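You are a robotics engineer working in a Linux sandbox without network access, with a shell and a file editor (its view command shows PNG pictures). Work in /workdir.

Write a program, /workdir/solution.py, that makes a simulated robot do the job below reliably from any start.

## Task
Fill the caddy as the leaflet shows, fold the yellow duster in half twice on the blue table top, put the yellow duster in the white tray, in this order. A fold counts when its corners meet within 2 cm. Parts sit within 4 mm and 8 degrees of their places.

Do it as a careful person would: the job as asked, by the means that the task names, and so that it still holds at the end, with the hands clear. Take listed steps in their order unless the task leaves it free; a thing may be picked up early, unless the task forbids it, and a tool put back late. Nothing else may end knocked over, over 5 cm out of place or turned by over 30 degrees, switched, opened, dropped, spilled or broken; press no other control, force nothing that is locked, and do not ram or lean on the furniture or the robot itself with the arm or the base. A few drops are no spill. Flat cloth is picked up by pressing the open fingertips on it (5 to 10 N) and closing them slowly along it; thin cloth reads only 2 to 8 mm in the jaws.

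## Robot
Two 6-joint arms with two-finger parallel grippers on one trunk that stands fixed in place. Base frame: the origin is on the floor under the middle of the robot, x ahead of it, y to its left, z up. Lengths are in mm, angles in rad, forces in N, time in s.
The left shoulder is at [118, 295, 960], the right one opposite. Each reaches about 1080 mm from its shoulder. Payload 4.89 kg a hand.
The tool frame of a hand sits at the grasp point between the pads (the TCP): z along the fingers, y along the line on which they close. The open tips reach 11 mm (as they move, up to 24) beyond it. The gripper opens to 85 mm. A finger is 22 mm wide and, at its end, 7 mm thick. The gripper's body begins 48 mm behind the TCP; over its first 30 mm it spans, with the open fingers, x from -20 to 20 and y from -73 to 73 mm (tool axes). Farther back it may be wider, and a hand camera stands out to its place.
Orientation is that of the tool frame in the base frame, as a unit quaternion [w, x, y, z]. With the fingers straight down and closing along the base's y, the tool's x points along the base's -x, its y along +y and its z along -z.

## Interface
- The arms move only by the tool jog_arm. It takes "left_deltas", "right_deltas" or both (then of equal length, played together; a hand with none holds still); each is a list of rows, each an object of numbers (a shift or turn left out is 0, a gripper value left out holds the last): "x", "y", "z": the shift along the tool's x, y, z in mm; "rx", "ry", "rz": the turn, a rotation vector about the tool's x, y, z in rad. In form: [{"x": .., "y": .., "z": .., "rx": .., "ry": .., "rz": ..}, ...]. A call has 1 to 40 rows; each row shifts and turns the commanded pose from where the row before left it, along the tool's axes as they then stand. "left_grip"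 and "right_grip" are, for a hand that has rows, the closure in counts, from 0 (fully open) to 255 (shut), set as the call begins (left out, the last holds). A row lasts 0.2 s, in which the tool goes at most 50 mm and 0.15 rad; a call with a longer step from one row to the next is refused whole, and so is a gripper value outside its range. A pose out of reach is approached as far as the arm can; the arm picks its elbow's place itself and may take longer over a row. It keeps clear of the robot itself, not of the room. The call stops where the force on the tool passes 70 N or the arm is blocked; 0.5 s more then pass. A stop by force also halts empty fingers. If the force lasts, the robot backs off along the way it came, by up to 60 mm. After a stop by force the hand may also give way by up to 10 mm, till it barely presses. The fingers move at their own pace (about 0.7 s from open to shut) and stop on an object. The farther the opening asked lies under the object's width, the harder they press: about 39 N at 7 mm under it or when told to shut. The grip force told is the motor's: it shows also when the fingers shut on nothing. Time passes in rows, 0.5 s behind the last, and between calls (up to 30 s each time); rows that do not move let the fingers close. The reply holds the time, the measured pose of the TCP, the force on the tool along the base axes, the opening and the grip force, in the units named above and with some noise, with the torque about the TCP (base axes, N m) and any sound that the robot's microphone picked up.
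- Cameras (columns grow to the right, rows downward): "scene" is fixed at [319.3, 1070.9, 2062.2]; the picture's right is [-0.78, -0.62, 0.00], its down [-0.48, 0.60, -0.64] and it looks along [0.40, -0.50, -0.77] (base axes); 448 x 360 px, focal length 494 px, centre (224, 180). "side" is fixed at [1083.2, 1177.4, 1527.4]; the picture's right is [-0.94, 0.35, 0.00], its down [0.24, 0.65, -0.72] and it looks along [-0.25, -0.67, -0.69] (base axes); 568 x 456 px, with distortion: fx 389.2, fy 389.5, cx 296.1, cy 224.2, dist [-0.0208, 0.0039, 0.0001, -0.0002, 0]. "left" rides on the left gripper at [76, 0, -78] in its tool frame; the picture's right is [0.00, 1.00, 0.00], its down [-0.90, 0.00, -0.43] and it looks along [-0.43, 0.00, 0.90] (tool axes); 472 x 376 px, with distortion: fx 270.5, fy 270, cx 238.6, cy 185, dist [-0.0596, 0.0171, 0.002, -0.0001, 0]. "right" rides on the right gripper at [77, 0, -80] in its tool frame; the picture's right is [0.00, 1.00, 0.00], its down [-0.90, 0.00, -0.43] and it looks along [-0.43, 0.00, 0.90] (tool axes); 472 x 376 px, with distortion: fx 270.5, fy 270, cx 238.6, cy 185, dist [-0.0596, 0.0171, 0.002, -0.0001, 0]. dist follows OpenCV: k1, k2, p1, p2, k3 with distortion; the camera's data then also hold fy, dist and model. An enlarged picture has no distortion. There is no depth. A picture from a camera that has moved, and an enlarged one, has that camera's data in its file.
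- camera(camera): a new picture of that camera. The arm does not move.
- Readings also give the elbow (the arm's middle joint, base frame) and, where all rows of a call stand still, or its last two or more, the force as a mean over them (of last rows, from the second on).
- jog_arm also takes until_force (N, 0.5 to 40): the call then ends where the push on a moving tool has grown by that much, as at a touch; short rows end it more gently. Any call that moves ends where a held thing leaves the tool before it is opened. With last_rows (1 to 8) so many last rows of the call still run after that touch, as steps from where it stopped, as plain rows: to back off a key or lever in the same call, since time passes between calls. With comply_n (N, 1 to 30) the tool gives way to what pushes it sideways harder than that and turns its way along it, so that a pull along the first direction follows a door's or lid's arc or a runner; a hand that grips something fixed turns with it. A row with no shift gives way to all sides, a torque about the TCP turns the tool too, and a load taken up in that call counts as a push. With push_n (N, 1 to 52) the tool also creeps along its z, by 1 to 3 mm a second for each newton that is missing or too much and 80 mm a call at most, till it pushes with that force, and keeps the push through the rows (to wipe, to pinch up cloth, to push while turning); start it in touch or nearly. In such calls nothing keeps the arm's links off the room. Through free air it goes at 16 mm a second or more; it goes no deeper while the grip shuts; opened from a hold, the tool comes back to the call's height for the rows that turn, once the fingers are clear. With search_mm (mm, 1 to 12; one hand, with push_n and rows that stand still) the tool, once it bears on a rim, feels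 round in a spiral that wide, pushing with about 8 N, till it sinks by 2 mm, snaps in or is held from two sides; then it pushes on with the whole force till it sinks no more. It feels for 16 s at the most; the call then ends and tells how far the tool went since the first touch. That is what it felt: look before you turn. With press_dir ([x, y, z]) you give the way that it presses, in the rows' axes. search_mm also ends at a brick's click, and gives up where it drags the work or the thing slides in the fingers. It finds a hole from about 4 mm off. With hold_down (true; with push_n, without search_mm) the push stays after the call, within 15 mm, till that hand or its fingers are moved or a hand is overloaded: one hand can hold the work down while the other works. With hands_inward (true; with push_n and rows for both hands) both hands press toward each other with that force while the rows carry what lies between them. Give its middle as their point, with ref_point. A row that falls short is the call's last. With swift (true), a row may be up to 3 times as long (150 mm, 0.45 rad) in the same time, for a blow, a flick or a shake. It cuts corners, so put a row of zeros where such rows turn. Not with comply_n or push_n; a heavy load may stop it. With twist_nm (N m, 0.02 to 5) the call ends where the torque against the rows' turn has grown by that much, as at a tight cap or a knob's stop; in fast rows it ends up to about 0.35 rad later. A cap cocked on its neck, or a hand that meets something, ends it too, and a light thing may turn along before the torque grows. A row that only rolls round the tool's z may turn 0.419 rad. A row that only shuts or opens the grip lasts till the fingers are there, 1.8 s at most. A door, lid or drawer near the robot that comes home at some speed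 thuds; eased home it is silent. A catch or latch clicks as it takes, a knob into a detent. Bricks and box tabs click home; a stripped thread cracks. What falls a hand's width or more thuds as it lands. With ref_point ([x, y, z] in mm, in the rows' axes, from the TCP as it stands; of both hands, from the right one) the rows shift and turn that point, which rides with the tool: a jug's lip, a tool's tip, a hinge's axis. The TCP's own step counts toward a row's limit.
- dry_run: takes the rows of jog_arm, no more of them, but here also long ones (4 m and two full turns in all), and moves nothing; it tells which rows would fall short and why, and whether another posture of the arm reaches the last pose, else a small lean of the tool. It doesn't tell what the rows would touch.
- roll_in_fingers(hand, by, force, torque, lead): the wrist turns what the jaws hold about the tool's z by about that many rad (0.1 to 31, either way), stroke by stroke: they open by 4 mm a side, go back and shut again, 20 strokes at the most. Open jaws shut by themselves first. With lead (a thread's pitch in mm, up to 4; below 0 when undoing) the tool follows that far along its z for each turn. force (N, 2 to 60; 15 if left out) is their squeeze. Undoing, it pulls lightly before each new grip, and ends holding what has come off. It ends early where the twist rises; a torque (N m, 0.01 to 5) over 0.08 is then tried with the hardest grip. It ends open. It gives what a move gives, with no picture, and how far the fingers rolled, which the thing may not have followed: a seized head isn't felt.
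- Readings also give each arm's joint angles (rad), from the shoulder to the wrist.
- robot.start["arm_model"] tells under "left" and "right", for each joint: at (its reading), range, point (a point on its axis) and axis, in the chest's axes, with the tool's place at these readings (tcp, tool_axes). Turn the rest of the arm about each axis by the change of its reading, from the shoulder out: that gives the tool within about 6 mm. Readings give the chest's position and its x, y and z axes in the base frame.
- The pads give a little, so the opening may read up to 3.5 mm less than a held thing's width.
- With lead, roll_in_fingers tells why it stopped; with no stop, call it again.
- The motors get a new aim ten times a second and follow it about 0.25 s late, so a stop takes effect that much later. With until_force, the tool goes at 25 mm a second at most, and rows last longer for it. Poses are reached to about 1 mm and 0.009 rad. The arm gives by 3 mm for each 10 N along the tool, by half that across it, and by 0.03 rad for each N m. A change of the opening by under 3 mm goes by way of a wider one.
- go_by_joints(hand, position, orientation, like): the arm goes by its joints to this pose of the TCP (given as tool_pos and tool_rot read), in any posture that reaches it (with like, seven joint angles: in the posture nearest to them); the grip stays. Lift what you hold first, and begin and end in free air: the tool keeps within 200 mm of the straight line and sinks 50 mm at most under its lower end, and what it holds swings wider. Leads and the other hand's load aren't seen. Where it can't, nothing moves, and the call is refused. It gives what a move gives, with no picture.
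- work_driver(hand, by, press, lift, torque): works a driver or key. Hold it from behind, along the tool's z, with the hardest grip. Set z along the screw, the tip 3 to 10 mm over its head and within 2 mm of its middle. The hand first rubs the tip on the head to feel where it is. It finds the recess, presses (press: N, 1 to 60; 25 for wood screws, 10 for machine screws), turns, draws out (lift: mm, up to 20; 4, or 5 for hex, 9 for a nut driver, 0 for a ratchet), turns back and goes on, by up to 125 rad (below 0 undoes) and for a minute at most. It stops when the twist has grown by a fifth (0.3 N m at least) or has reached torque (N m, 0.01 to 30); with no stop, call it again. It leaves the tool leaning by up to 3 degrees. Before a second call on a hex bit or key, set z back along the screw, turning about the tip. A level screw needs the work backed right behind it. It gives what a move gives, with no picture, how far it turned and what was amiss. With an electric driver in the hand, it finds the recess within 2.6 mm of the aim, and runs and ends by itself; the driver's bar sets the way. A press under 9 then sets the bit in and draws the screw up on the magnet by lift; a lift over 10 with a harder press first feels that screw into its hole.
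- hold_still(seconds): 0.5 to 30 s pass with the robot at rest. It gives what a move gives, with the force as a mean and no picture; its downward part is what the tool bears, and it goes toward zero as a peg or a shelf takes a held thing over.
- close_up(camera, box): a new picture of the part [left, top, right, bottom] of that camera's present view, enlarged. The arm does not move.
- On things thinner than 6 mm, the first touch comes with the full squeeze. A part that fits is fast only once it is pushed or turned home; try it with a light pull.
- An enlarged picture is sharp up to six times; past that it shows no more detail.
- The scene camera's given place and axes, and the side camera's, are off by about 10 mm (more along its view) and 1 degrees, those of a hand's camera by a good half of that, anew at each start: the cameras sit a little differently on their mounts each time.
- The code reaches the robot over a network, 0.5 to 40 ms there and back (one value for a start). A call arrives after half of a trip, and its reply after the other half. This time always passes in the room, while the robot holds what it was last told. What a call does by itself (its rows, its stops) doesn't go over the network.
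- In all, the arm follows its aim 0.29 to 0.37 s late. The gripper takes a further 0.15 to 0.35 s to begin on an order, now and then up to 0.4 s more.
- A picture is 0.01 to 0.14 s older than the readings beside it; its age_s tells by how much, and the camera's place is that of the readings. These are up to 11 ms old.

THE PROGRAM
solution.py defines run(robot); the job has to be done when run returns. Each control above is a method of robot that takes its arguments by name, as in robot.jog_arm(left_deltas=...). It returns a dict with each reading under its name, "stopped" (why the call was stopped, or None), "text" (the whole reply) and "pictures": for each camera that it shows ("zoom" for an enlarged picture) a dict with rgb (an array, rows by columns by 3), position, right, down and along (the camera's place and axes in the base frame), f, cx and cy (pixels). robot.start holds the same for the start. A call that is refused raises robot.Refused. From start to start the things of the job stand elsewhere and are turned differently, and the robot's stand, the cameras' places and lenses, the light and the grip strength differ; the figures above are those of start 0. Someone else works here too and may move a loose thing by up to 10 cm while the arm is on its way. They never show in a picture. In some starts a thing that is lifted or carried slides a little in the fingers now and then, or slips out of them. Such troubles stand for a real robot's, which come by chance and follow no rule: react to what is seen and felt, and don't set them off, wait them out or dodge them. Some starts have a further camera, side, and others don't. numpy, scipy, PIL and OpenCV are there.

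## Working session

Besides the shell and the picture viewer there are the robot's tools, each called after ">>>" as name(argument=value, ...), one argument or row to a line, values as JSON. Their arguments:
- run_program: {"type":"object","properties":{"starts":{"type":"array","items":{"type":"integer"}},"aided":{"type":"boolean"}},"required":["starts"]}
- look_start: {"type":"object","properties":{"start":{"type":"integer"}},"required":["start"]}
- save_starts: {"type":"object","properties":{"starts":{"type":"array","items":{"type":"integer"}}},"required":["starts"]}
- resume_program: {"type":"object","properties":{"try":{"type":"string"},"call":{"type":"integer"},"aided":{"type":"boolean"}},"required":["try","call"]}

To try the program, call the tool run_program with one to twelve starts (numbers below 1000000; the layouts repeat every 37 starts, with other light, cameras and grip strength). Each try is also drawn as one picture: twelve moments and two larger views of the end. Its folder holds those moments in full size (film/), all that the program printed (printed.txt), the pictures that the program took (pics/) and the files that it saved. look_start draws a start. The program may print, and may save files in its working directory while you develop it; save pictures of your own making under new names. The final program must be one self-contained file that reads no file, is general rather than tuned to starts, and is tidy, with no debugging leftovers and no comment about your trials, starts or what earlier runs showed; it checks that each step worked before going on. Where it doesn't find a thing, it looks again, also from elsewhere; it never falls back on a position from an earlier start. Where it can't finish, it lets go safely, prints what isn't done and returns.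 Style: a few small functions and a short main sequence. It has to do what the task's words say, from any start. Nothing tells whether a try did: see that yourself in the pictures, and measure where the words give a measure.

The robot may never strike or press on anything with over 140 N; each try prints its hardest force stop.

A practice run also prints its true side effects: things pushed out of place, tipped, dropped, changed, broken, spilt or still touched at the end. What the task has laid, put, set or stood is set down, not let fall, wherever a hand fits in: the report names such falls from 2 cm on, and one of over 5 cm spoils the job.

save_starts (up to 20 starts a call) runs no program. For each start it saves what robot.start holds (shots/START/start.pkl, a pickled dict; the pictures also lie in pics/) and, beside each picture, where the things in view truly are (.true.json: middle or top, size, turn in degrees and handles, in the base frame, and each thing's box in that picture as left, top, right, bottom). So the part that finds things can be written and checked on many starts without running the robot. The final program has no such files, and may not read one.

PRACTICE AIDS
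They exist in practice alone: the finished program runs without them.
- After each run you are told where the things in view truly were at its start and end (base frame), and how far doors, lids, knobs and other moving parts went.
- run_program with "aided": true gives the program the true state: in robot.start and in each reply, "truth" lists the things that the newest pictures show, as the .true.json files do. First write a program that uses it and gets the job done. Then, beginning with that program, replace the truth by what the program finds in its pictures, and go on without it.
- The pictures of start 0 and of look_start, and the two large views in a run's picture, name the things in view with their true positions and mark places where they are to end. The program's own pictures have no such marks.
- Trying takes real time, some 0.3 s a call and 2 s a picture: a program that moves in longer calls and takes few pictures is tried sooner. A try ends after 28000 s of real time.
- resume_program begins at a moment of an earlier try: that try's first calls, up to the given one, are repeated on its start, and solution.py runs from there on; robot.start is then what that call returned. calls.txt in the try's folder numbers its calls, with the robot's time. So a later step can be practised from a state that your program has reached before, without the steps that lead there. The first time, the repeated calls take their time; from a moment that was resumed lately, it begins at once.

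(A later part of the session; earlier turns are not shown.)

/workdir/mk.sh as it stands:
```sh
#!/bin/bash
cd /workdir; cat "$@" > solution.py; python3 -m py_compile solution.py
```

```bash
cd /workdir
for s in 154 191 174; do echo "== $s"; grep -v "inspect\|seated\|lowered\|hold \|plan \|caddy\|room\|survey\|sank" runs/019_start$s/log.txt | sed 's/array//g; s/  */ /g' | tr -d '\n' | sed 's/\( [0-9]* #[0-9]*\)/\n\1/g' | grep -v "span" | cut -c1-210; echo; done
```

```text
== 154

 0 #0 {'splay': 0, 'inset': 10, 'short': 10, 'two': 'slide'}
 200 #127 seen 0.22 w 85.1 85.1 [[-111,-34,1],[-66,-101,23],[-234,-63,1],[-221,29,1]] 0.23
 200 #127 way 1 [[ -78. -88. 0.] [-212. 14. 0.]] [[ 25. -121. 12.] [-265. 169. 12.]] [([7., 7., 7., 0., 0., 0., 0., 0., 0.]), ([23., 21., 17., 7., 0., 0., 0., 0., 7.])]
 231 #139 pinched w 9.1 1.6 [[-108,-36,1],[-70,-99,41],[-234,-63,1],[-223,23,3]] 0.22
 236 #140 lifted w 10.4 1.6 [[-226,-211,87],[-245,-268,303],[-348,-169,20],[-415,-92,265]] 0.23
 252 #153 hung w 10.8 1.6 [[-324,-188,23],[-180,-333,277],[-327,-186,22],[-480,-25,240]] 0.22
 257 #154 laid w 10.8 1.6 [[-260,-127,1],[27,-129,52],[-266,-130,4],[-275,179,18]] 0.42
 278 #169 seen 0.44 w 85.2 40.3 [[-259,-128,2],[55,-112,19],[-266,-130,4],[-263,179,7]] 0.44
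 278 #169 pair 0 [0.7 7.9 5. 1.1]
 278 #169 way 4 [[-246. -110. 0.] [-263. 157. 0.]] [[ 42. 59. 12.] [-234. 133. 12.]] [([0., 0., 0., 0., 0., 0., 0., 0., 0.]), ([ 7., 15., 15., 17., 30., 26., 23., 15., 15.])]
 306 #178 pinched w 9.7 2.8 [[-245,-126,1],[38,-117,19],[-246,-130,2],[-255,172,9]] 0.42
 313 #179 lifted w 9.1 2.4 [[-353,-201,64],[-55,-300,53],[-54,-301,355],[-347,-180,339]] 0.08
 314 #180 hung w 9.1 2.4 [[-348,-254,46],[-41,-314,36],[-43,-318,335],[-350,-235,325]] 0.07
 320 #181 laid w 9.1 2.4 [[-328,-120,-20],[-22,-224,1],[56,55,19],[-255,139,7]] 0.83
 342 #196 seen 0.98 w 85.1 40.3 [[-326,-120,-21],[-23,-223,1],[66,98,5],[-253,151,5]] 0.95
 342 #196 quad [[-251.0, 162.0], [-324.0, -124.0], [-24.0, -219.0], [64.0, 95.0]]
 342 #196 fold [[64.0, 95.0], [-251.0, 162.0], [-324.0, -124.0], [-24.0, -219.0]] [([7., 0.]), ([15., 7.])]
 373 #208 !! the fingers did not catch the duster
 373 #208 trouble w 3.2 2.3 [[-324,-124,-15],[-5,-209,1],[65,95,15],[-251,153,8]] 0.90
 395 #223 seen 0.97 w 85.2 40.6 [[-322,-124,-15],[-4,-208,1],[71,101,7],[-252,161,10]] 0.93
 395 #223 quad [[-246.0, 173.0], [-320.0, -128.0], [-6.0, -203.0], [67.0, 101.0]]
 395 #223 end, cpu 32.13

== 191

 0 #0 {'splay': 70, 'inset': 22, 'short': 22, 'two': 'slide'}
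 235 #132 seen 0.22 w 85.3 85.2 [[-110,-25,1],[-65,-92,23],[-234,-54,1],[-221,39,1]] 0.23
 235 #132 way 1 [[ -78. -79. 0.] [-211. 23. 0.]] [[ 25. -121. 12.] [-265. 169. 12.]] [([7., 7., 7., 0., 0., 0., 0., 0., 0.]), ([23., 21., 17., 7., 0., 0., 0., 0., 7.])]
 267 #144 pinched w 3.6 2.0 [[-107,-29,1],[-68,-86,27],[-235,-53,1],[-223,33,4]] 0.22
 272 #145 lifted w 3.6 2.0 [[-230,-225,92],[-238,-270,287],[-331,-158,23],[-415,-89,266]] 0.21
 283 #154 hung w 3.6 2.0 [[-251,-202,134],[-142,-301,271],[-296,-161,37],[-448,6,251]] 0.21
 288 #155 laid w 3.6 2.0 [[-152,-99,3],[32,-129,37],[-273,-72,1],[-280,179,14]] 0.43
 311 #170 seen 0.49 w 85.1 39.9 [[-149,-104,7],[42,-124,19],[-272,-71,1],[-242,164,8]] 0.48
 311 #170 pair 2 [17.2 2.2 1.1 2.9]
 311 #170 way 5 [[ 22. -116. 0.] [-254. -83. 0.]] [[ 54. 71. 12.] [-222. 145. 12.]] [([ 0., 0., 0., 0., 0., 0., 0., 0., 15.]), ([15., 15., 23., 30., 30., 30., 23., 15., 15.])]
 341 #182 pinched w 3.1 2.7 [[-151,-105,7],[36,-117,21],[-271,-79,1],[-239,165,6]] 0.46
 345 #183 lifted w 3.1 2.7 [[4,-263,121],[-11,-237,345],[-311,-169,318],[-292,-164,69]] 0.12
 346 #184 hung w 3.1 2.7 [[-13,-299,123],[-19,-259,345],[-314,-173,319],[-292,-165,71]] 0.12
 351 #185 laid w 3.1 2.7 [[36,-127,2],[64,69,39],[-237,152,12],[-292,-86,1]] 0.70
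 373 #200 seen 0.79 w 84.9 39.6 [[35,-127,2],[80,97,21],[-238,151,4],[-292,-86,1]] 0.76
 373 #200 pair 2 [5.8 0.7 8.1 4.4]
 373 #200 way 5 [[ 59. 92. 0.] [-221. 165. 9.]] [[ 54. 71. 12.] [-222. 145. 12.]] [([23., 0., 0., 0., 0., 0., 0., 0., 15.]), ([15., 15., 23., 23., 30., 30., 23., 15., 15.])]
 406 #211 moved wheel brush [4. 3. 0.] 0
 406 #211 !! the fingers did not catch the duster
 406 #211 trouble w 3.1 2.7 [[37,-127,2],[74,96,32],[-226,155,3],[-290,-77,1]] 0.73
 428 #226 seen 0.78 w 85.2 40.2 [[36,-128,2],[77,98,26],[-226,152,3],[-290,-77,1]] 0.76
 428 #226 pair 0 [5.2 3.6 8.4 5.6]
 428 #226 way 4 [[ 23. -110. 0.] [-272. -65. 0.]] [[ 54. 71. 12.] [-222. 145. 12.]] [([ 0., 0., 0., 0., 0., 0., 0., 0., 15.]), ([ 7., 15., 23., 26., 30., 30., 23., 15., 15.])]
 457 #238 pinched w 2.0 2.4 [[39,-112,1],[80,95,26],[-238,138,3],[-289,-61,5]] 0.75
 461 #239 lifted w 2.0 2.4 [[-30,-307,357],[-24,-322,52],[-326,-189,47],[-334,-202,347]] 0.12
 462 #240 hung w 2.0 2.4 [[-29,-307,348],[-29,-310,41],[-333,-185,49],[-335,-204,345]] 0.12
 467 #241 laid w 2.5 2.4 [[68,68,18],[-1,-228,7],[-300,-87,1],[-237,149,15]] 0.89
 490 #256 seen 0.96 w 85.2 40.3 [[76,86,15],[-1,-228,7],[-300,-87,1],[-242,159,14]] 0.93
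 490 #256 quad [[-237.0, 162.0], [-313.0, -115.0], [-1.0, -226.0], [75.0, 83.0]]
 490 #256 fold [[75.0, 83.0], [-237.0, 162.0], [-313.0, -115.0], [-1.0, -226.0]] [([15., 0.]), ([15., 7.])]
 519 #268 pinched w 3.2 2.8 [[69,62,1],[-3,-219,6],[-297,-67,1],[-237,141,10]] 0.86
 524 #269 over w 3.2 2.8 [[2,-201,1],[-15,-223,14],[-300,-72,1],[-303,-96,17]] 0.43
 546 #284 seen 0.43 w 85.3 39.7 [[-5,-170,8],[-13,-226,7],[-298,-62,1],[-300,-76,22]] 0.43
 546 #284 quad [[-273.0, 23.0], [-317.0, -96.0], [-14.0, -223.0], [36.0, -87.0]]
 546 #284 slide [[-41.0, -139.0, 0.0], [-243.0, -53.0, 0.0]] [[-204.0, -125.0, 0.0], [-204.0, 94.0, 0.0]]
 574 #294 slid w 20.6 19.4 [[-220,-171,11],[-273,-184,9],[-236,139,1],[-247,136,21]] 0.43
 599 #309 seen 0.43 w 85.2 19.4 [[-220,-171,10],[-274,-184,9],[-236,139,1],[-247,136,21]] 0.43
 599 #309 quad [[-273.0, 138.0], [-274.0, -182.0], [-126.0, -177.0], [-148.0, 154.0]]
 599 #309 fold [[-148.0, 154.0], [-273.0, 138.0], [-274.0, -182.0], [-126.0, -177.0]] [([30., 30.]), ([30., 23.])]
 629 #321 pinched w 2.7 7.5 [[-204,-157,8],[-259,-175,9],[-234,133,1],[-243,122,16]] 0.40
 635 #322 over w 2.6 4.4 [[-210,-173,6],[-258,-173,8],[-222,-139,11],[-241,-157,23]] 0.20
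 659 #337 seen 0.20 w 85.1 40.0 [[-212,-179,3],[-258,-177,9],[-219,-137,17],[-238,-148,33]] 0.20
 659 #337 quad [[-273.0, -35.0], [-256.0, -177.0], [-112.0, -164.0], [-126.0, -32.0]]
 674 #343 pinched w 7.3 40.0 [[-209,-177,6],[-259,-182,0],[-224,-138,27],[-237,-156,25]] 0.20
 681 #344 hung w 4.0 40.0 [[-179,-456,5],[-142,-449,13],[-68,-544,276],[-73,-520,276]] 0.13
 687 #345 laid w 4.0 40.0 [[-197,-417,5],[-158,-410,8],[-114,-315,34],[-119,-293,33]] 0.18
 708 #360 seen 0.18 w 85.5 40.0 [[-197,-417,5],[-158,-410,8],[-118,-314,38],[-112,-287,42]] 0.19
 708 #360 end, cpu 62.21

== 174

 0 #0 {'splay': 40, 'inset': 10, 'short': 10, 'two': 'slide'}
 268 #154 moved cleaner bottle [-4. 1. 0.] 0
 296 #175 seen 0.22 w 85.1 85.1 [[-110,-34,1],[-65,-101,23],[-234,-62,1],[-221,31,1]] 0.23
 296 #175 way 7 [[-212. 15. 0.] [ -76. -86. 0.]] [[-125. 174. 12.] [ -19. -222. 12.]] [([ 7., 15., 7., 7., 0., 0., 0., 0., 39.]), ([15., 21., 21., 0., 0., 0., 0., 0., 15.])]
 328 #187 pinched w 1.8 2.8 [[-105,-34,2],[-76,-99,6],[-234,-62,1],[-223,32,7]] 0.23
 334 #188 lifted w 1.8 2.3 [[-298,-127,9],[-320,-217,265],[-337,-76,11],[-386,28,271]] 0.18
 351 #201 hung w 1.8 2.3 [[-299,-94,20],[-252,-296,247],[-305,-82,31],[-367,129,254]] 0.17
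 356 #202 laid w 1.8 2.3 [[-232,-69,21],[-16,-231,19],[-267,-80,1],[-124,182,36]] 0.43
 381 #217 seen 0.45 w 85.1 40.3 [[-231,-69,21],[1,-228,7],[-267,-79,1],[-133,184,25]] 0.44
 381 #217 pair 2 [24.6 1. 6. 2.6]
 381 #217 way 6 [[-247. -71. 0.] [ -14. -212. 0.]] [[ 61. 78. 12.] [ -13. -198. 12.]] [([ 7., 0., 0., 0., 0., 0., 0., 0., 15.]), ([15., 15., 15., 0., 0., 0., 0., 0., 15.])]
 411 #229 pinched w 2.6 4.5 [[-232,-82,12],[6,-220,15],[-252,-71,14],[-138,175,11]] 0.41
 417 #230 lifted w 2.6 2.6 [[-403,-91,95],[-384,-117,360],[-311,183,367],[-330,180,63]] 0.10
 418 #231 hung w 2.6 2.6 [[-413,-78,71],[-387,-119,334],[-309,183,342],[-309,177,36]] 0.08
 424 #232 laid w 2.6 2.6 [[-238,-188,6],[-14,-221,20],[55,82,23],[-212,136,1]] 0.74
 448 #247 seen 0.84 w 85.3 40.3 [[-243,-188,1],[8,-225,18],[39,83,16],[-212,136,1]] 0.81
 448 #247 pair 0 [ 3.1 13.6 7.7 5.3]
 448 #247 way 7 [[-199. 118. 0.] [-225. -176. 0.]] [[ 61. 78. 12.] [ -13. -198. 12.]] [([ 0., 0., 0., 0., 0., 0., 0., 0., 15.]), ([ 0., 0., 0., 0., 0., 0., 0., 0., 15.])]
 478 #259 pinched w 2.3 2.1 [[-225,-185,2],[-2,-218,18],[28,92,16],[-198,133,5]] 0.78
 482 #260 lifted w 2.3 2.1 [[-388,-105,359],[-378,-126,86],[-308,185,59],[-307,194,362]] 0.12
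 483 #261 hung w 2.3 2.1 [[-388,-107,330],[-367,-132,58],[-303,180,29],[-306,194,332]] 0.12
 489 #262 laid w 2.3 2.1 [[-14,-206,12],[-296,-167,1],[-233,161,13],[64,94,16]] 0.88
 511 #277 seen 0.92 w 84.9 40.4 [[-17,-209,16],[-296,-167,1],[-233,161,12],[67,99,14]] 0.89
 511 #277 pair 2 [1.2 4.1 1.1 6.9]
 511 #277 way 6 [[-220. 143. 0.] [-280. -153. 0.]] [[ 61. 78. 12.] [ -13. -198. 12.]] [([ 0., 0., 0., 0., 0., 0., 0., 0., 15.]), ([ 0., 0., 0., 0., 0., 0., 0., 0., 15.])]
 541 #289 pinched w 2.2 2.4 [[-34,-205,3],[-282,-165,1],[-216,161,11],[43,115,18]] 0.85
 544 #290 lifted w 2.2 2.4 [[-370,-114,54],[-387,-109,358],[-306,197,362],[-279,200,65]] 0.11
 546 #291 hung w 2.2 2.4 [[-364,-114,25],[-390,-109,328],[-307,197,333],[-284,201,35]] 0.12
 551 #292 laid w 2.2 2.4 [[-303,-141,1],[-18,-215,12],[66,94,14],[-207,181,11]] 0.87
 574 #307 seen 0.89 w 85.3 40.4 [[-303,-141,1],[-38,-213,6],[59,100,4],[-207,181,11]] 0.87
 574 #307 pair 0 [3.8 2.3 4.9 1. ]
 574 #307 way 7 [[-196. 161. 9.] [-284. -130. 0.]] [[ 61. 78. 12.] [ -13. -198. 12.]] [([ 0., 0., 0., 0., 0., 0., 0., 0., 15.]), ([ 0., 0., 0., 0., 0., 0., 0., 0., 15.])]
 603 #319 pinched w 2.3 2.6 [[-286,-138,5],[-69,-204,4],[38,112,2],[-192,173,14]] 0.80
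 606 #320 lifted w 2.3 2.6 [[-388,-106,360],[-376,-128,75],[-268,185,60],[-307,187,363]] 0.13
 608 #321 hung w 2.3 2.6 [[-387,-106,332],[-372,-129,48],[-269,186,31],[-309,190,334]] 0.13
 613 #322 laid w 2.3 2.6 [[-16,-208,18],[-296,-161,1],[-223,168,15],[63,88,16]] 0.89
 636 #337 seen 0.93 w 85.3 40.4 [[-11,-220,15],[-296,-161,1],[-223,169,13],[70,90,21]] 0.90
 636 #337 quad [[-224.0, 167.0], [-292.0, -160.0], [1.0, -220.0], [85.0, 83.0]]
 636 #337 fold [[85.0, 83.0], [1.0, -220.0], [-292.0, -160.0], [-224.0, 167.0]] [([30., 0.]), ([23., 0.])]
 667 #348 pinched w 3.1 2.4 [[-10,-216,8],[-281,-157,1],[-211,170,17],[65,76,16]] 0.89
 674 #349 over w 3.1 2.4 [[-284,-154,18],[-281,-152,1],[-213,173,20],[-217,146,23]] 0.40
 696 #364 seen 0.47 w 85.2 40.4 [[-310,-95,-35],[-292,-123,1],[-217,159,29],[-266,196,38]] 0.45
 696 #364 quad [[-267.0, 208.0], [-316.0, -106.0], [-166.0, -140.0], [-129.0, 157.0]]
 696 #364 slide [[-202.0, 139.0, 0.0], [-237.0, -79.0, 0.0]] [[-194.0, 72.0, 0.0], [-137.0, -141.0, 0.0]]
 725 #374 slid w 19.8 20.4 [[-233,-204,1],[-170,-205,1],[-225,107,1],[-281,112,2]] 0.49
 748 #389 seen 0.51 w 85.2 20.4 [[-233,-204,1],[-170,-205,1],[-228,106,1],[-282,111,1]] 0.50
 748 #389 quad [[-141.0, 121.0], [-284.0, 105.0], [-230.0, -203.0], [-45.0, -170.0]]
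 748 #389 fold [[-141.0, 121.0], [-284.0, 105.0], [-230.0, -203.0], [-45.0, -170.0]] [([30., 21.]), ([23., 15.])]
 773 #402 !! the fingers did not catch the duster
 773 #402 trouble w 2.6 0.0 [[-233,-204,1],[-170,-204,1],[-224,128,1],[-286,110,1]] 0.50
 795 #417 seen 0.52 w 85.3 39.6 [[-233,-204,1],[-170,-205,1],[-222,123,1],[-286,110,1]] 0.51
 795 #417 quad [[-136.0, 125.0], [-286.0, 107.0], [-230.0, -202.0], [-46.0, -170.0]]
 795 #417 end, cpu 50.18
```

```bash
cd /workdir; ls; wc -l src/*.py dev.py exp.py
```

```text
__pycache__
dev.py
exp.py
mk.sh
pics
runs
shots
solution.py
src
start0
tools
view
   97 src/10_geom.py
  154 src/20_arm.py
  113 src/30_view.py
  158 src/40_shapes.py
  156 src/50_room.py
  100 src/60_parts.py
  141 src/70_plan.py
  138 src/75_look.py
  159 src/80_caddy.py
  137 src/85_hands.py
  160 src/90_duster.py
   10 src/99_main.py
   84 src/base.py
   99 src/kin0.py
   72 dev.py
   77 exp.py
 1855 total
```

```bash
cd /workdir; cat src/85_hands.py src/90_duster.py exp.py
```

```text
# ---------------------------------------------------------------- hands on cloth
# A step of a hand is x, y, z of its fingertips and the bearing of the ridge that they pinch.

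PINCH_OPENING = 40
LEANS = np.radians(np.arange(-60, 61, 7.5))


def wrapped(angle):
    return (angle + np.pi) % (2 * np.pi) - np.pi


def hand_options(arm, sky, step, pinching):
    """The best poses of the hand for a step, and their costs. To pinch, both fingertips must be level."""
    lean, tilt, swing = (grid(LEANS[3:-3], [0], LEANS[2:-2:3]) if pinching else grid(LEANS, LEANS[::2], [0])).T
    ridge = heading(step[3] + swing)
    fingers = np.tan(lean)[:, None] * ridge + np.tan(tilt)[:, None] * np.cross(Z, ridge) - Z
    poses = frame(step[:3] + np.outer(11 * np.abs(np.sin(lean)), Z), ridge, fingers) @ pose(-finger_tip(0) * Z)
    costs = lean ** 2 + tilt ** 2 + 0.6 * swing ** 2
    best = np.flatnonzero(arm.reaches(poses))
    best = best[np.argsort(costs[best])][:50]
    best = best[sky.hand_gap(arm, poses[best], PINCH_OPENING, 3) > -12]
    return poses[best], costs[best]


def arm_balls(arm, poses):
    return np.concatenate([carry(poses, [(0, 0, -45), (0, 0, -105), (50, 0, -100), (0, 0, -170)]), arm.links(poses)], axis=-2)


def stance(arms, sky, steps, pinching):
    """Poses for a step of one or both hands that lean little and keep the arms apart; None if there are none."""
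    options = [hand_options(arm, sky, step, pinching) for arm, step in zip(arms, steps)]
    if not all(len(costs) for _, costs in options):
        return None
    if len(arms) == 1:
        return [options[0][0][0]]
    (first, first_costs), (second, second_costs) = options
    gaps = norm(arm_balls(arms[0], first)[:, None, :, None] - arm_balls(arms[1], second)[:, None]).min(axis=(2, 3))
    costs = first_costs[:, None] + second_costs + (np.maximum(175 - gaps, 0) / 45) ** 2
    i, j = np.unravel_index(costs.argmin(), costs.shape)
    return [first[i], second[j]] if gaps[i, j] > 125 else None


def hand_paths(arms, sky, steps, pinching=True):
    """Each hand's poses for these steps (steps x hands x 4), the first a pinch or else a hold; None if one fails."""
    steps = np.array(steps, float)
    for k, arm in enumerate(arms):
        rolls = np.unwrap(arm.roll(frame(steps[:, k, :3], heading(steps[:, k, 3]), -Z)))
        turned = np.cos((rolls.max() + rolls.min()) / 2) if pinching else axis(arm.pose, 0) @ heading(steps[0, k, 3])
        steps[:, k, 3] += np.pi * (turned < 0)
    poses = []
    for step in steps:
        poses.append(stance(arms, sky, step, pinching and not poses))
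        if poses[-1] is None:
            return None
    return dict(zip(arms, np.swapaxes(poses, 0, 1)))


def follow(paths, part=slice(1, None), **options):
    return move({arm: path[part] for arm, path in paths.items()}, **options)


def touch_down(paths, sky, opening):
    """Put the fingertips on the cloth where their paths begin."""
    for arm, path in paths.items():
        travel(arm, sky, shifted(path[0], HOVER * Z), opening=opening, speed=240)
    for arm, path in paths.items():
        arm.settle_at(shifted(path[0], 40 * Z))
        arm.go(shifted(path[0], -12 * Z), speed=25, until_force=4)


def pinch(paths, sky, force=7):
    touch_down(paths, sky, PINCH_OPENING)
    for arm in paths:
        arm.grip(0, rows=6, push_n=force, press_dir=(-arm.pose[2, :3]).tolist())
    if not all(arm.holds for arm in paths):
        raise Trouble("the fingers did not catch the duster")


def let_loose(arms, opening=PINCH_OPENING):
    """Open the hands and raise them."""
    jog({arm: [np.zeros(6)] for arm in arms}, opening=opening)
    move({arm: [shifted(arm.pose, 40 * Z), shifted(arm.pose, 100 * Z - 25 * level(at(arm.pose) - arm.shoulder))]
          for arm in arms}, speed=120)


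def pair(middle, angle, span):
    """The steps of two hands that stand this far apart along a line, with their ridges pointing outward."""
    return np.array([np.r_[middle + span / 2 * heading(np.float64(a)), a] for a in (angle, angle + np.pi)])


def blend(start, end, shares, lifts):
    """Steps of two hands between two pairs of steps, turning about their middle, raised by the lifts."""
    lines = [steps[0, :3] - steps[1, :3] for steps in (start, end)]
    turn = wrapped(bearing(lines[1]) - bearing(lines[0]))
    twists = turn + wrapped(end[:, 3] - start[:, 3] - turn)
    steps = []
    for t, lift in zip(shares, lifts):
        middle = (1 - t) * start[:, :3].mean(axis=0) + t * end[:, :3].mean(axis=0)
        steps.append(pair(middle + lift * Z, bearing(lines[0]) + t * turn, (1 - t) * norm(lines[0]) + t * norm(lines[1])))
        steps[-1][:, 3] = start[:, 3] + t * twists
    return steps


def strain(arm, points):
    """Grows with the lean that the hand needs to get to the points."""
    return (np.maximum(norm((points - arm.shoulder)[..., :2]) - 880, 0) / 100) ** 2


def lanes(arms, room, length, head, tail, run_up):
    """Good places for a cloth that trails behind the two hands, best first.

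    A lane's origin is between the hands at the end of their way, its x axis the way they go, and the first hand is on
    the side of its y axis that is given with it. head and tail are the cloth's half widths.
    """
    chart = room.chart
    tall = room.on(chart.points, "caddy") | room.clutter
    in_the_way = 1 * room.on(chart.points, "board") + 3 * room.on(chart.points, "tray") + 3 * ~room.on(chart.points, "table")
    in_the_way = ndimage.gaussian_filter(in_the_way + 10.0 * tall, 3)
    along, across = grid(np.linspace(0, 1, 7), np.linspace(-1, 1, 7)).T
    cloth = np.c_[15 - (length + 15) * along, (head + (tail - head) * along) * across, 0 * along]
    spots = Chart(room.table, TABLE_HALF, 12).points.reshape(-1, 3)
    found = []
    for angle in np.radians(np.arange(0, 360, 15)):
        poses = pose(spots, (bearing(axis(room.table, 0)) + angle) * Z)
        cover = chart.read(in_the_way, carry(poses, cloth)).mean(axis=1)
        cover += chart.read(tall, carry(poses, cloth - run_up * X)).mean(axis=1)
        for side in (1, -1):
            costs = 25 * cover + 8 * max(0, side * axis(poses[0], 1) @ unit(arms[1].shoulder - arms[0].shoulder) * 1)
            for arm, y in zip(arms, (side, -side)):
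                stops = [(0, y * head, 0), (-length, y * tail, 0), (-length - run_up, y * head, 0)]
                costs = costs + strain(arm, carry(poses, stops)).sum(axis=1)
            found.append((costs.min(), poses[costs.argmin()], side))
    return [(lane, side) for _, lane, side in sorted(found, key=lambda find: find[0])[:8]]


def in_lane(lane, side, span, x, z):
    return pair(carry(lane, [(x, 0, z)])[0], bearing(side * axis(lane, 1)), span)
# ---------------------------------------------------------------- the duster

DUSTER = 325


def see_duster(arms, room, sky, near):
    """The duster's outline, from pictures taken above a spot near it."""
    park(arms[1])
    views = [look(arms[0], room.table, near + room.table[:3, :3] @ (x, y, 0), (-50, 0, 370), sky=sky)
             for x, y in ((-90, -100), (90, -100), (90, 100), (-90, 100))]
    chart = Chart(shifted(room.table, near - at(room.table) + 3 * Z), (400, 400), 1.5)
    total = weight = 0
    for view in views:
        pixels = view.project(chart.points)
        seen = sample(view.clear, pixels) * unit(at(view.camera) - chart.points)[..., 2] ** 30
        total, weight = total + seen * sample(view.shows["yellow"], pixels), weight + seen
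    mask = next(blobs(wide_pieces(total > 0.5 * weight, 12 / chart.cell)), None)
    if mask is None:
        raise Trouble("the duster was not found")
    cells = max(cv2.findContours(np.uint8(mask), cv2.RETR_EXTERNAL, cv2.CHAIN_APPROX_NONE)[0], key=len)[:, 0]
    return chart.points[cells[:, 1], cells[:, 0]] - 3 * Z


def area(outline):
    return cv2.contourArea(np.float32(outline[:, :2]))


def four_corners(outline):
    """The outline's points that reach farthest into the corners of the smallest rectangle round it."""
    angle = np.radians(cv2.minAreaRect(np.float32(outline[:, :2]))[2])
    return outline[np.argmax(outline @ heading(angle + np.pi / 4 + np.arange(4) * np.pi / 2).T, axis=0)]


def on_ground(room, points, ridges):
    """Steps with the fingertips on whatever lies under these points."""
    return np.c_[points[..., :2], room.ground(points), ridges]


def effort(arms, steps):
    """How far the hands must stretch for these steps, and how much the arms cross."""
    steps = np.array(steps)[..., :3]
    crossing = unit(steps[:, 0] - steps[:, -1]) @ unit(arms[-1].shoulder - arms[0].shoulder)
    return sum(strain(arm, steps[:, k]).max() for k, arm in enumerate(arms)) + 8 * max(crossing.max(), 0)


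def easiest(arms, sky, ways):
    """The hands' paths for the easiest of these ways, each a list of steps, that they can go; and its number."""
    for k in np.argsort([effort(arms, steps) for steps in ways])[:12]:
        paths = hand_paths(arms, sky, ways[k])
        if paths:
            return paths, k
    raise Trouble("the hands cannot get to the duster")


def laying(lane, side, span, length, splay=0):
    if splay:
        return [in_lane(lane, side, span, x, z) for x, z in ((-length - 30, length + 30), (-length - 30, length - splay), (-length / 2, length / 2.6), (0, 12))]
    return [in_lane(lane, side, span, x, z) for x, z in ((-length - 75, length + 20), (-length - 5, length - 25), (-length / 2, length / 2 - 8), (0, 12))]


def spread(arms, room, sky, grips, span, length, head, tail, force=7, splay=0, stretch=False):
    """Take the duster at two places, lift it, and draw it onto the table."""
    ways = []
    for lane, side in lanes(arms, room, length, head, tail, 75)[:4]:
        for start in (grips, grips[::-1]):
            down = laying(lane, side, span, length, splay)
            first = in_lane(lane, side, min(span, norm(grips[0, :3] - grips[1, :3]) + 60), -length - 75, length + 50)
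            ways.append([start, *blend(start, first, (0, 0.25, 0.6, 1), (80, 0.55 * length, 0.35 * length, 0)), *down])
    paths, k = easiest(arms, sky, ways)
    log('way', k, local(room.table, ways[k][0][:, :3]).round(), local(room.table, ways[k][-1][:, :3]).round(), [np.degrees(np.arccos(-paths[a][:, 2, 2].clip(-1, 1))).round() for a in arms])
    pinch(paths, sky, force); note('pinched')
    follow(paths, slice(1, 5), speed=160); note('lifted')
    if stretch:
        u = level(at(arms[0].pose) - at(arms[1].pose))
        for _ in range(14):
            move({arms[0]: [shifted(arms[0].pose, 10 * u)], arms[1]: [shifted(arms[1].pose, -10 * u)]}, speed=50)
            pull = (arms[1].force - arms[0].force) @ u / 2
            log('  span', norm(np.subtract(*[carry(a.pose, [24 * Z])[0] for a in arms])), pull)
            if pull > 2.5: break
    follow(paths, slice(5, 6), speed=120); note('hung')
    follow(paths, slice(6, None), speed=110); note('laid')
    let_loose(arms)


def folding(room, corners, targets, inset, short):
    """The steps that take two corners over onto their targets."""
    ahead = level((targets - corners).mean(axis=0))
    inward, inward_end = (level(ends[::-1] - ends) for ends in (corners, targets))
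    start = on_ground(room, corners + inset * ahead + 20 * inward, bearing(-inward))
    end = on_ground(room, targets - short * ahead + 20 * inward_end, bearing(-inward_end))
    return [start, *blend(start, end, (0.02, 0.17, 0.35, 0.55, 0.8, 0.96, 1), (25, 75, 112, 115, 75, 28, 12))]


def fold(arms, room, sky, corners, inset=10, short=10):
    """Fold along the long sides; returns the corners that were folded onto."""
    choices = [np.roll(order, k, axis=0) for order in (corners, corners[::-1]) for k in range(4)]
    choices = [c for c in choices if norm(c[0] - c[3]) > 0.75 * DUSTER]
    paths, k = easiest(arms, sky, [folding(room, c[:2], c[:1:-1], inset, short) for c in choices])
    log('fold', local(room.table, choices[k])[:, :2].round().tolist(), [np.degrees(np.arccos(-paths[a][[0, -1], 2, 2].clip(-1, 1))).round() for a in arms])
    pinch(paths, sky); note('pinched')
    follow(paths, speed=100); note('over')
    let_loose(arms)
    return choices[k][:1:-1]


def fold_single(arm, room, sky, corners, inset=10, short=10):
    choices = [np.roll(corners, k, axis=0) for k in range(4)]
    ways = []
    for c in [c for c in choices if norm(c[0] - c[3]) > 0.75 * DUSTER]:
        steps = np.array(folding(room, c[:2], c[:1:-1], inset, short))
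        ways.append(np.c_[steps[..., :3].mean(axis=1), steps[:, 0, 3]][:, None])
    paths, k = easiest([arm], sky, ways)
    pinch(paths, sky); note('pinched')
    follow(paths, speed=100); note('over')
    let_loose([arm])


def slide(arms, room, sky, corners, force=4):
    """Press on the folded strip with both hands and slide it to where both can fold it."""
    sides = sorted(np.diff(corners, axis=0)[:2], key=norm)
    ways = []
    for lane, _ in lanes(arms, room, DUSTER - 15, DUSTER / 4, DUSTER / 4, 0)[:4]:
        for old, new in grid([0, np.pi], [0, np.pi]):
            start = pair(corners.mean(axis=0), bearing(sides[1]) + old, 220)
            end = pair(carry(lane, [(15 - DUSTER / 2, 0, 0)])[0], bearing(axis(lane, 0)) + new, 220)
            ways.append(blend(start, end, np.linspace(0, 1, 6), np.zeros(6)))
    paths, k = easiest(arms, sky, ways)
    log('slide', local(room.table, ways[k][0][:, :3]).round().tolist(), local(room.table, ways[k][-1][:, :3]).round().tolist())
    touch_down(paths, sky, 20)
    for arm in arms:
        paths[arm] = shifted(paths[arm], (at(arm.pose) - at(paths[arm][0]))[2] * Z)
    follow(paths, speed=50, push_n=force); note('slid')
    let_loose(arms, 20)
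    return ways[k][-1][:, :3].mean(axis=0)


def put_in_tray(arms, room, sky, corners, open_corner, inset=22):
    """Take the folded duster by its four corners and lay it in the tray."""
    outward = level(open_corner - corners.mean(axis=0))
    start = on_ground(room, (open_corner - inset * outward)[None], bearing(outward))[0]
    length, ways = DUSTER / np.sqrt(2) - inset, []
    for turn in np.pi / 4 + np.arange(4) * np.pi / 2:
        lane = room.tray @ pose((4 - TRAY_HEIGHT) * Z, turn * Z)
        ridge = start[3] + wrapped(bearing(axis(lane, 0)) - start[3])
        end = DUSTER / np.sqrt(8) - inset
        stops = carry(lane, [(end - length - 25, 0, length + 50), (end - length - 20, 0, length + 5), (end - length + 25, 0, length - 30), (end, 0, 12)])
        up = [start + (0, 0, 40, 0), start + np.r_[-100 * outward + (length + 50) * Z, 0]]
        ways.append(np.r_[[start], up, np.c_[stops, np.full(4, ridge)]][:, None])
    for arm in sorted(arms, key=lambda arm: strain(arm, np.array([start[:3], at(room.tray)])).sum()):
        try:
            paths, k = easiest([arm], sky, ways)
        except Trouble:
            continue
        if arm is not arms[0]:
            park(arms[0])
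        pinch(paths, sky); note('pinched')
        follow(paths, slice(1, 4), speed=130); note('hung')
        follow(paths, slice(4, None), speed=80); note('laid')
        return let_loose([arm], 30)
    raise Trouble("the hands cannot get to the duster")

# ======== experiment
import os
def ticket():
    for k in range(99):
        try: os.mkdir('/tmp/queue/%d' % k); return k
        except FileExistsError: pass
_room = _arms = None
def true_corners(): return np.array(_R.truth['yellow duster']['own_corners'], float)
def note(tag):
    d = _R.truth.get('yellow duster') or {}
    log(tag, 'w %.1f %.1f' % (_arms[0].opening, _arms[1].opening), str(local(_room.table, true_corners()).round().astype(int).tolist()).replace(' ', ''), d.get('lies_open'))
VARIANTS = [dict(splay=s, inset=i, short=sh, two=t) for s, i, sh, t in [
    (0, 10, 10, 'slide'), (70, 10, 10, 'single'), (70, 22, 22, 'slide'), (0, 22, 22, 'relay'), (110, 10, 10, 'relay'), (70, 4, 4, 'slide'),
    (40, 22, 22, 'single'), (110, 16, 16, 'slide'), (40, 10, 10, 'slide'), (70, 16, 16, 'relay')]]
def _run(robot):
    global _room, _arms
    V = VARIANTS[ticket() % len(VARIANTS)]; log(V)
    readings = dict(robot.start)
    arms = [Arm(robot, name, readings) for name in ("left", "right")]
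    table = find_table(robot, arms)
    arms = _arms = sorted(arms, key=lambda arm: norm(arm.shoulder - at(table)))
    main = arms[0]
    park(arms[1])
    room = _room = explore(main, table)
    survey(main, room)
    for part in PARTS:
        for _ in range(4):
            if part.placed or local(room.table, np.array(_R.truth[part.name]['centre']))[1] > 185: break
            try: advance(main, room, part)
            except Trouble as t: log(t); let_go(main, room); survey(main, room)
    room.duster[:] = False
    sky = Skyline(room, PARTS)
    def see(near=None):
        o = see_duster(arms, room, sky, true_corners().mean(axis=0) * [1, 1, 0] + sky.base * Z if near is None else near)
        note('seen %.2f' % (area(o) / DUSTER ** 2)); return o
    def grips_at(points, outs, inset=18): return on_ground(room, points - inset * outs, bearing(outs))
    def attempt(f, *a, **k):
        try: return f(*a, **k)
        except Trouble as t: log('!!', t); note('trouble'); let_loose(arms); return False
    o = see(carry(room.table, [(-157, -55, 0)])[0])
    flat = False
    for k in range(5):
        C = true_corners(); mid = o.mean(axis=0)
        if area(o) < 0.36 * DUSTER ** 2:
            exposed = np.array([norm((o - c)[:, :2]).min() for c in C]); i = np.argsort(exposed)[:2]
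            outs = np.array([level(c - o[norm((o - c)[:, :2]) < 45].mean(axis=0)) if e < 20 else level(c - mid) for c, e in zip(C[i], exposed[i])])
            if abs(i[0] - i[1]) == 2: attempt(spread, arms, room, sky, grips_at(C[i], outs), 410, 215, 230, 0, splay=V['splay'], stretch=k == 0)
            else: attempt(spread, arms, room, sky, grips_at(C[i], outs), 290, 310, 162, 162)
        else:
            exposed = np.array([norm((o - c)[:, :2]).min() for c in C])
            cost = [exposed[j] + exposed[j - 1] - min(norm(C[j] - C[j - 1]), 310) + 3 * min(effort(arms, [C[[j, j - 1]]]), effort(arms, [C[[j - 1, j]]])) for j in range(4)]
            j = int(np.argmin(cost)); P = C[[j, j - 1]]; log('pair', j, exposed)
            outs = np.array([level(c - o[norm((o - c)[:, :2]) < 45 + e].mean(axis=0)) for c, e in zip(P, exposed[[j, j - 1]])])
            g = grips_at(P, outs, 22); g[:, 3] = bearing(P - P[::-1])
            attempt(spread, arms, room, sky, g, 285, 310, 162, 162, force=7 if k < 2 else 3)
        o = see()
        if area(o) > 0.93 * DUSTER ** 2: break
    else: return
    Q = four_corners(o); log('quad', local(room.table, Q)[:, :2].round().tolist())
    attempt(fold, arms, room, sky, Q, V['inset'], V['short'])
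    o = see(Q.mean(axis=0)); Q = four_corners(o); log('quad', local(room.table, Q)[:, :2].round().tolist())
    if area(o) > 0.62 * DUSTER ** 2: return
    if V['two'] == 'single':
        attempt(fold_single, main, room, sky, Q, V['inset'], V['short'])
    else:
        if V['two'] == 'slide': near = attempt(slide, arms, room, sky, Q)
        else:
            P = min((Q[[j, j - 1]] for j in range(4) if norm(Q[j] - Q[j - 1]) < 240), key=lambda P: norm(P.mean(axis=0) - arms[1].shoulder))
            ahead = level(Q.mean(axis=0) - P.mean(axis=0))
            attempt(spread, arms, room, sky, on_ground(room, P + V['inset'] * ahead + 20 * level(P[::-1] - P), bearing(P - P[::-1])), norm(P[0] - P[1]) - 40, 310, 81, 81)
        o = see(); Q = four_corners(o); log('quad', local(room.table, Q)[:, :2].round().tolist())
        attempt(fold, arms, room, sky, Q, V['inset'], V['short'])
    o = see(Q.mean(axis=0)); Q = four_corners(o); log('quad', local(room.table, Q)[:, :2].round().tolist())
    if area(o) > 0.4 * DUSTER ** 2: return
    attempt(put_in_tray, arms, room, sky, Q, Q[norm(Q - true_corners().mean(axis=0)).argmin()])
    see(at(room.tray) * [1, 1, 0] + sky.base * Z)
```

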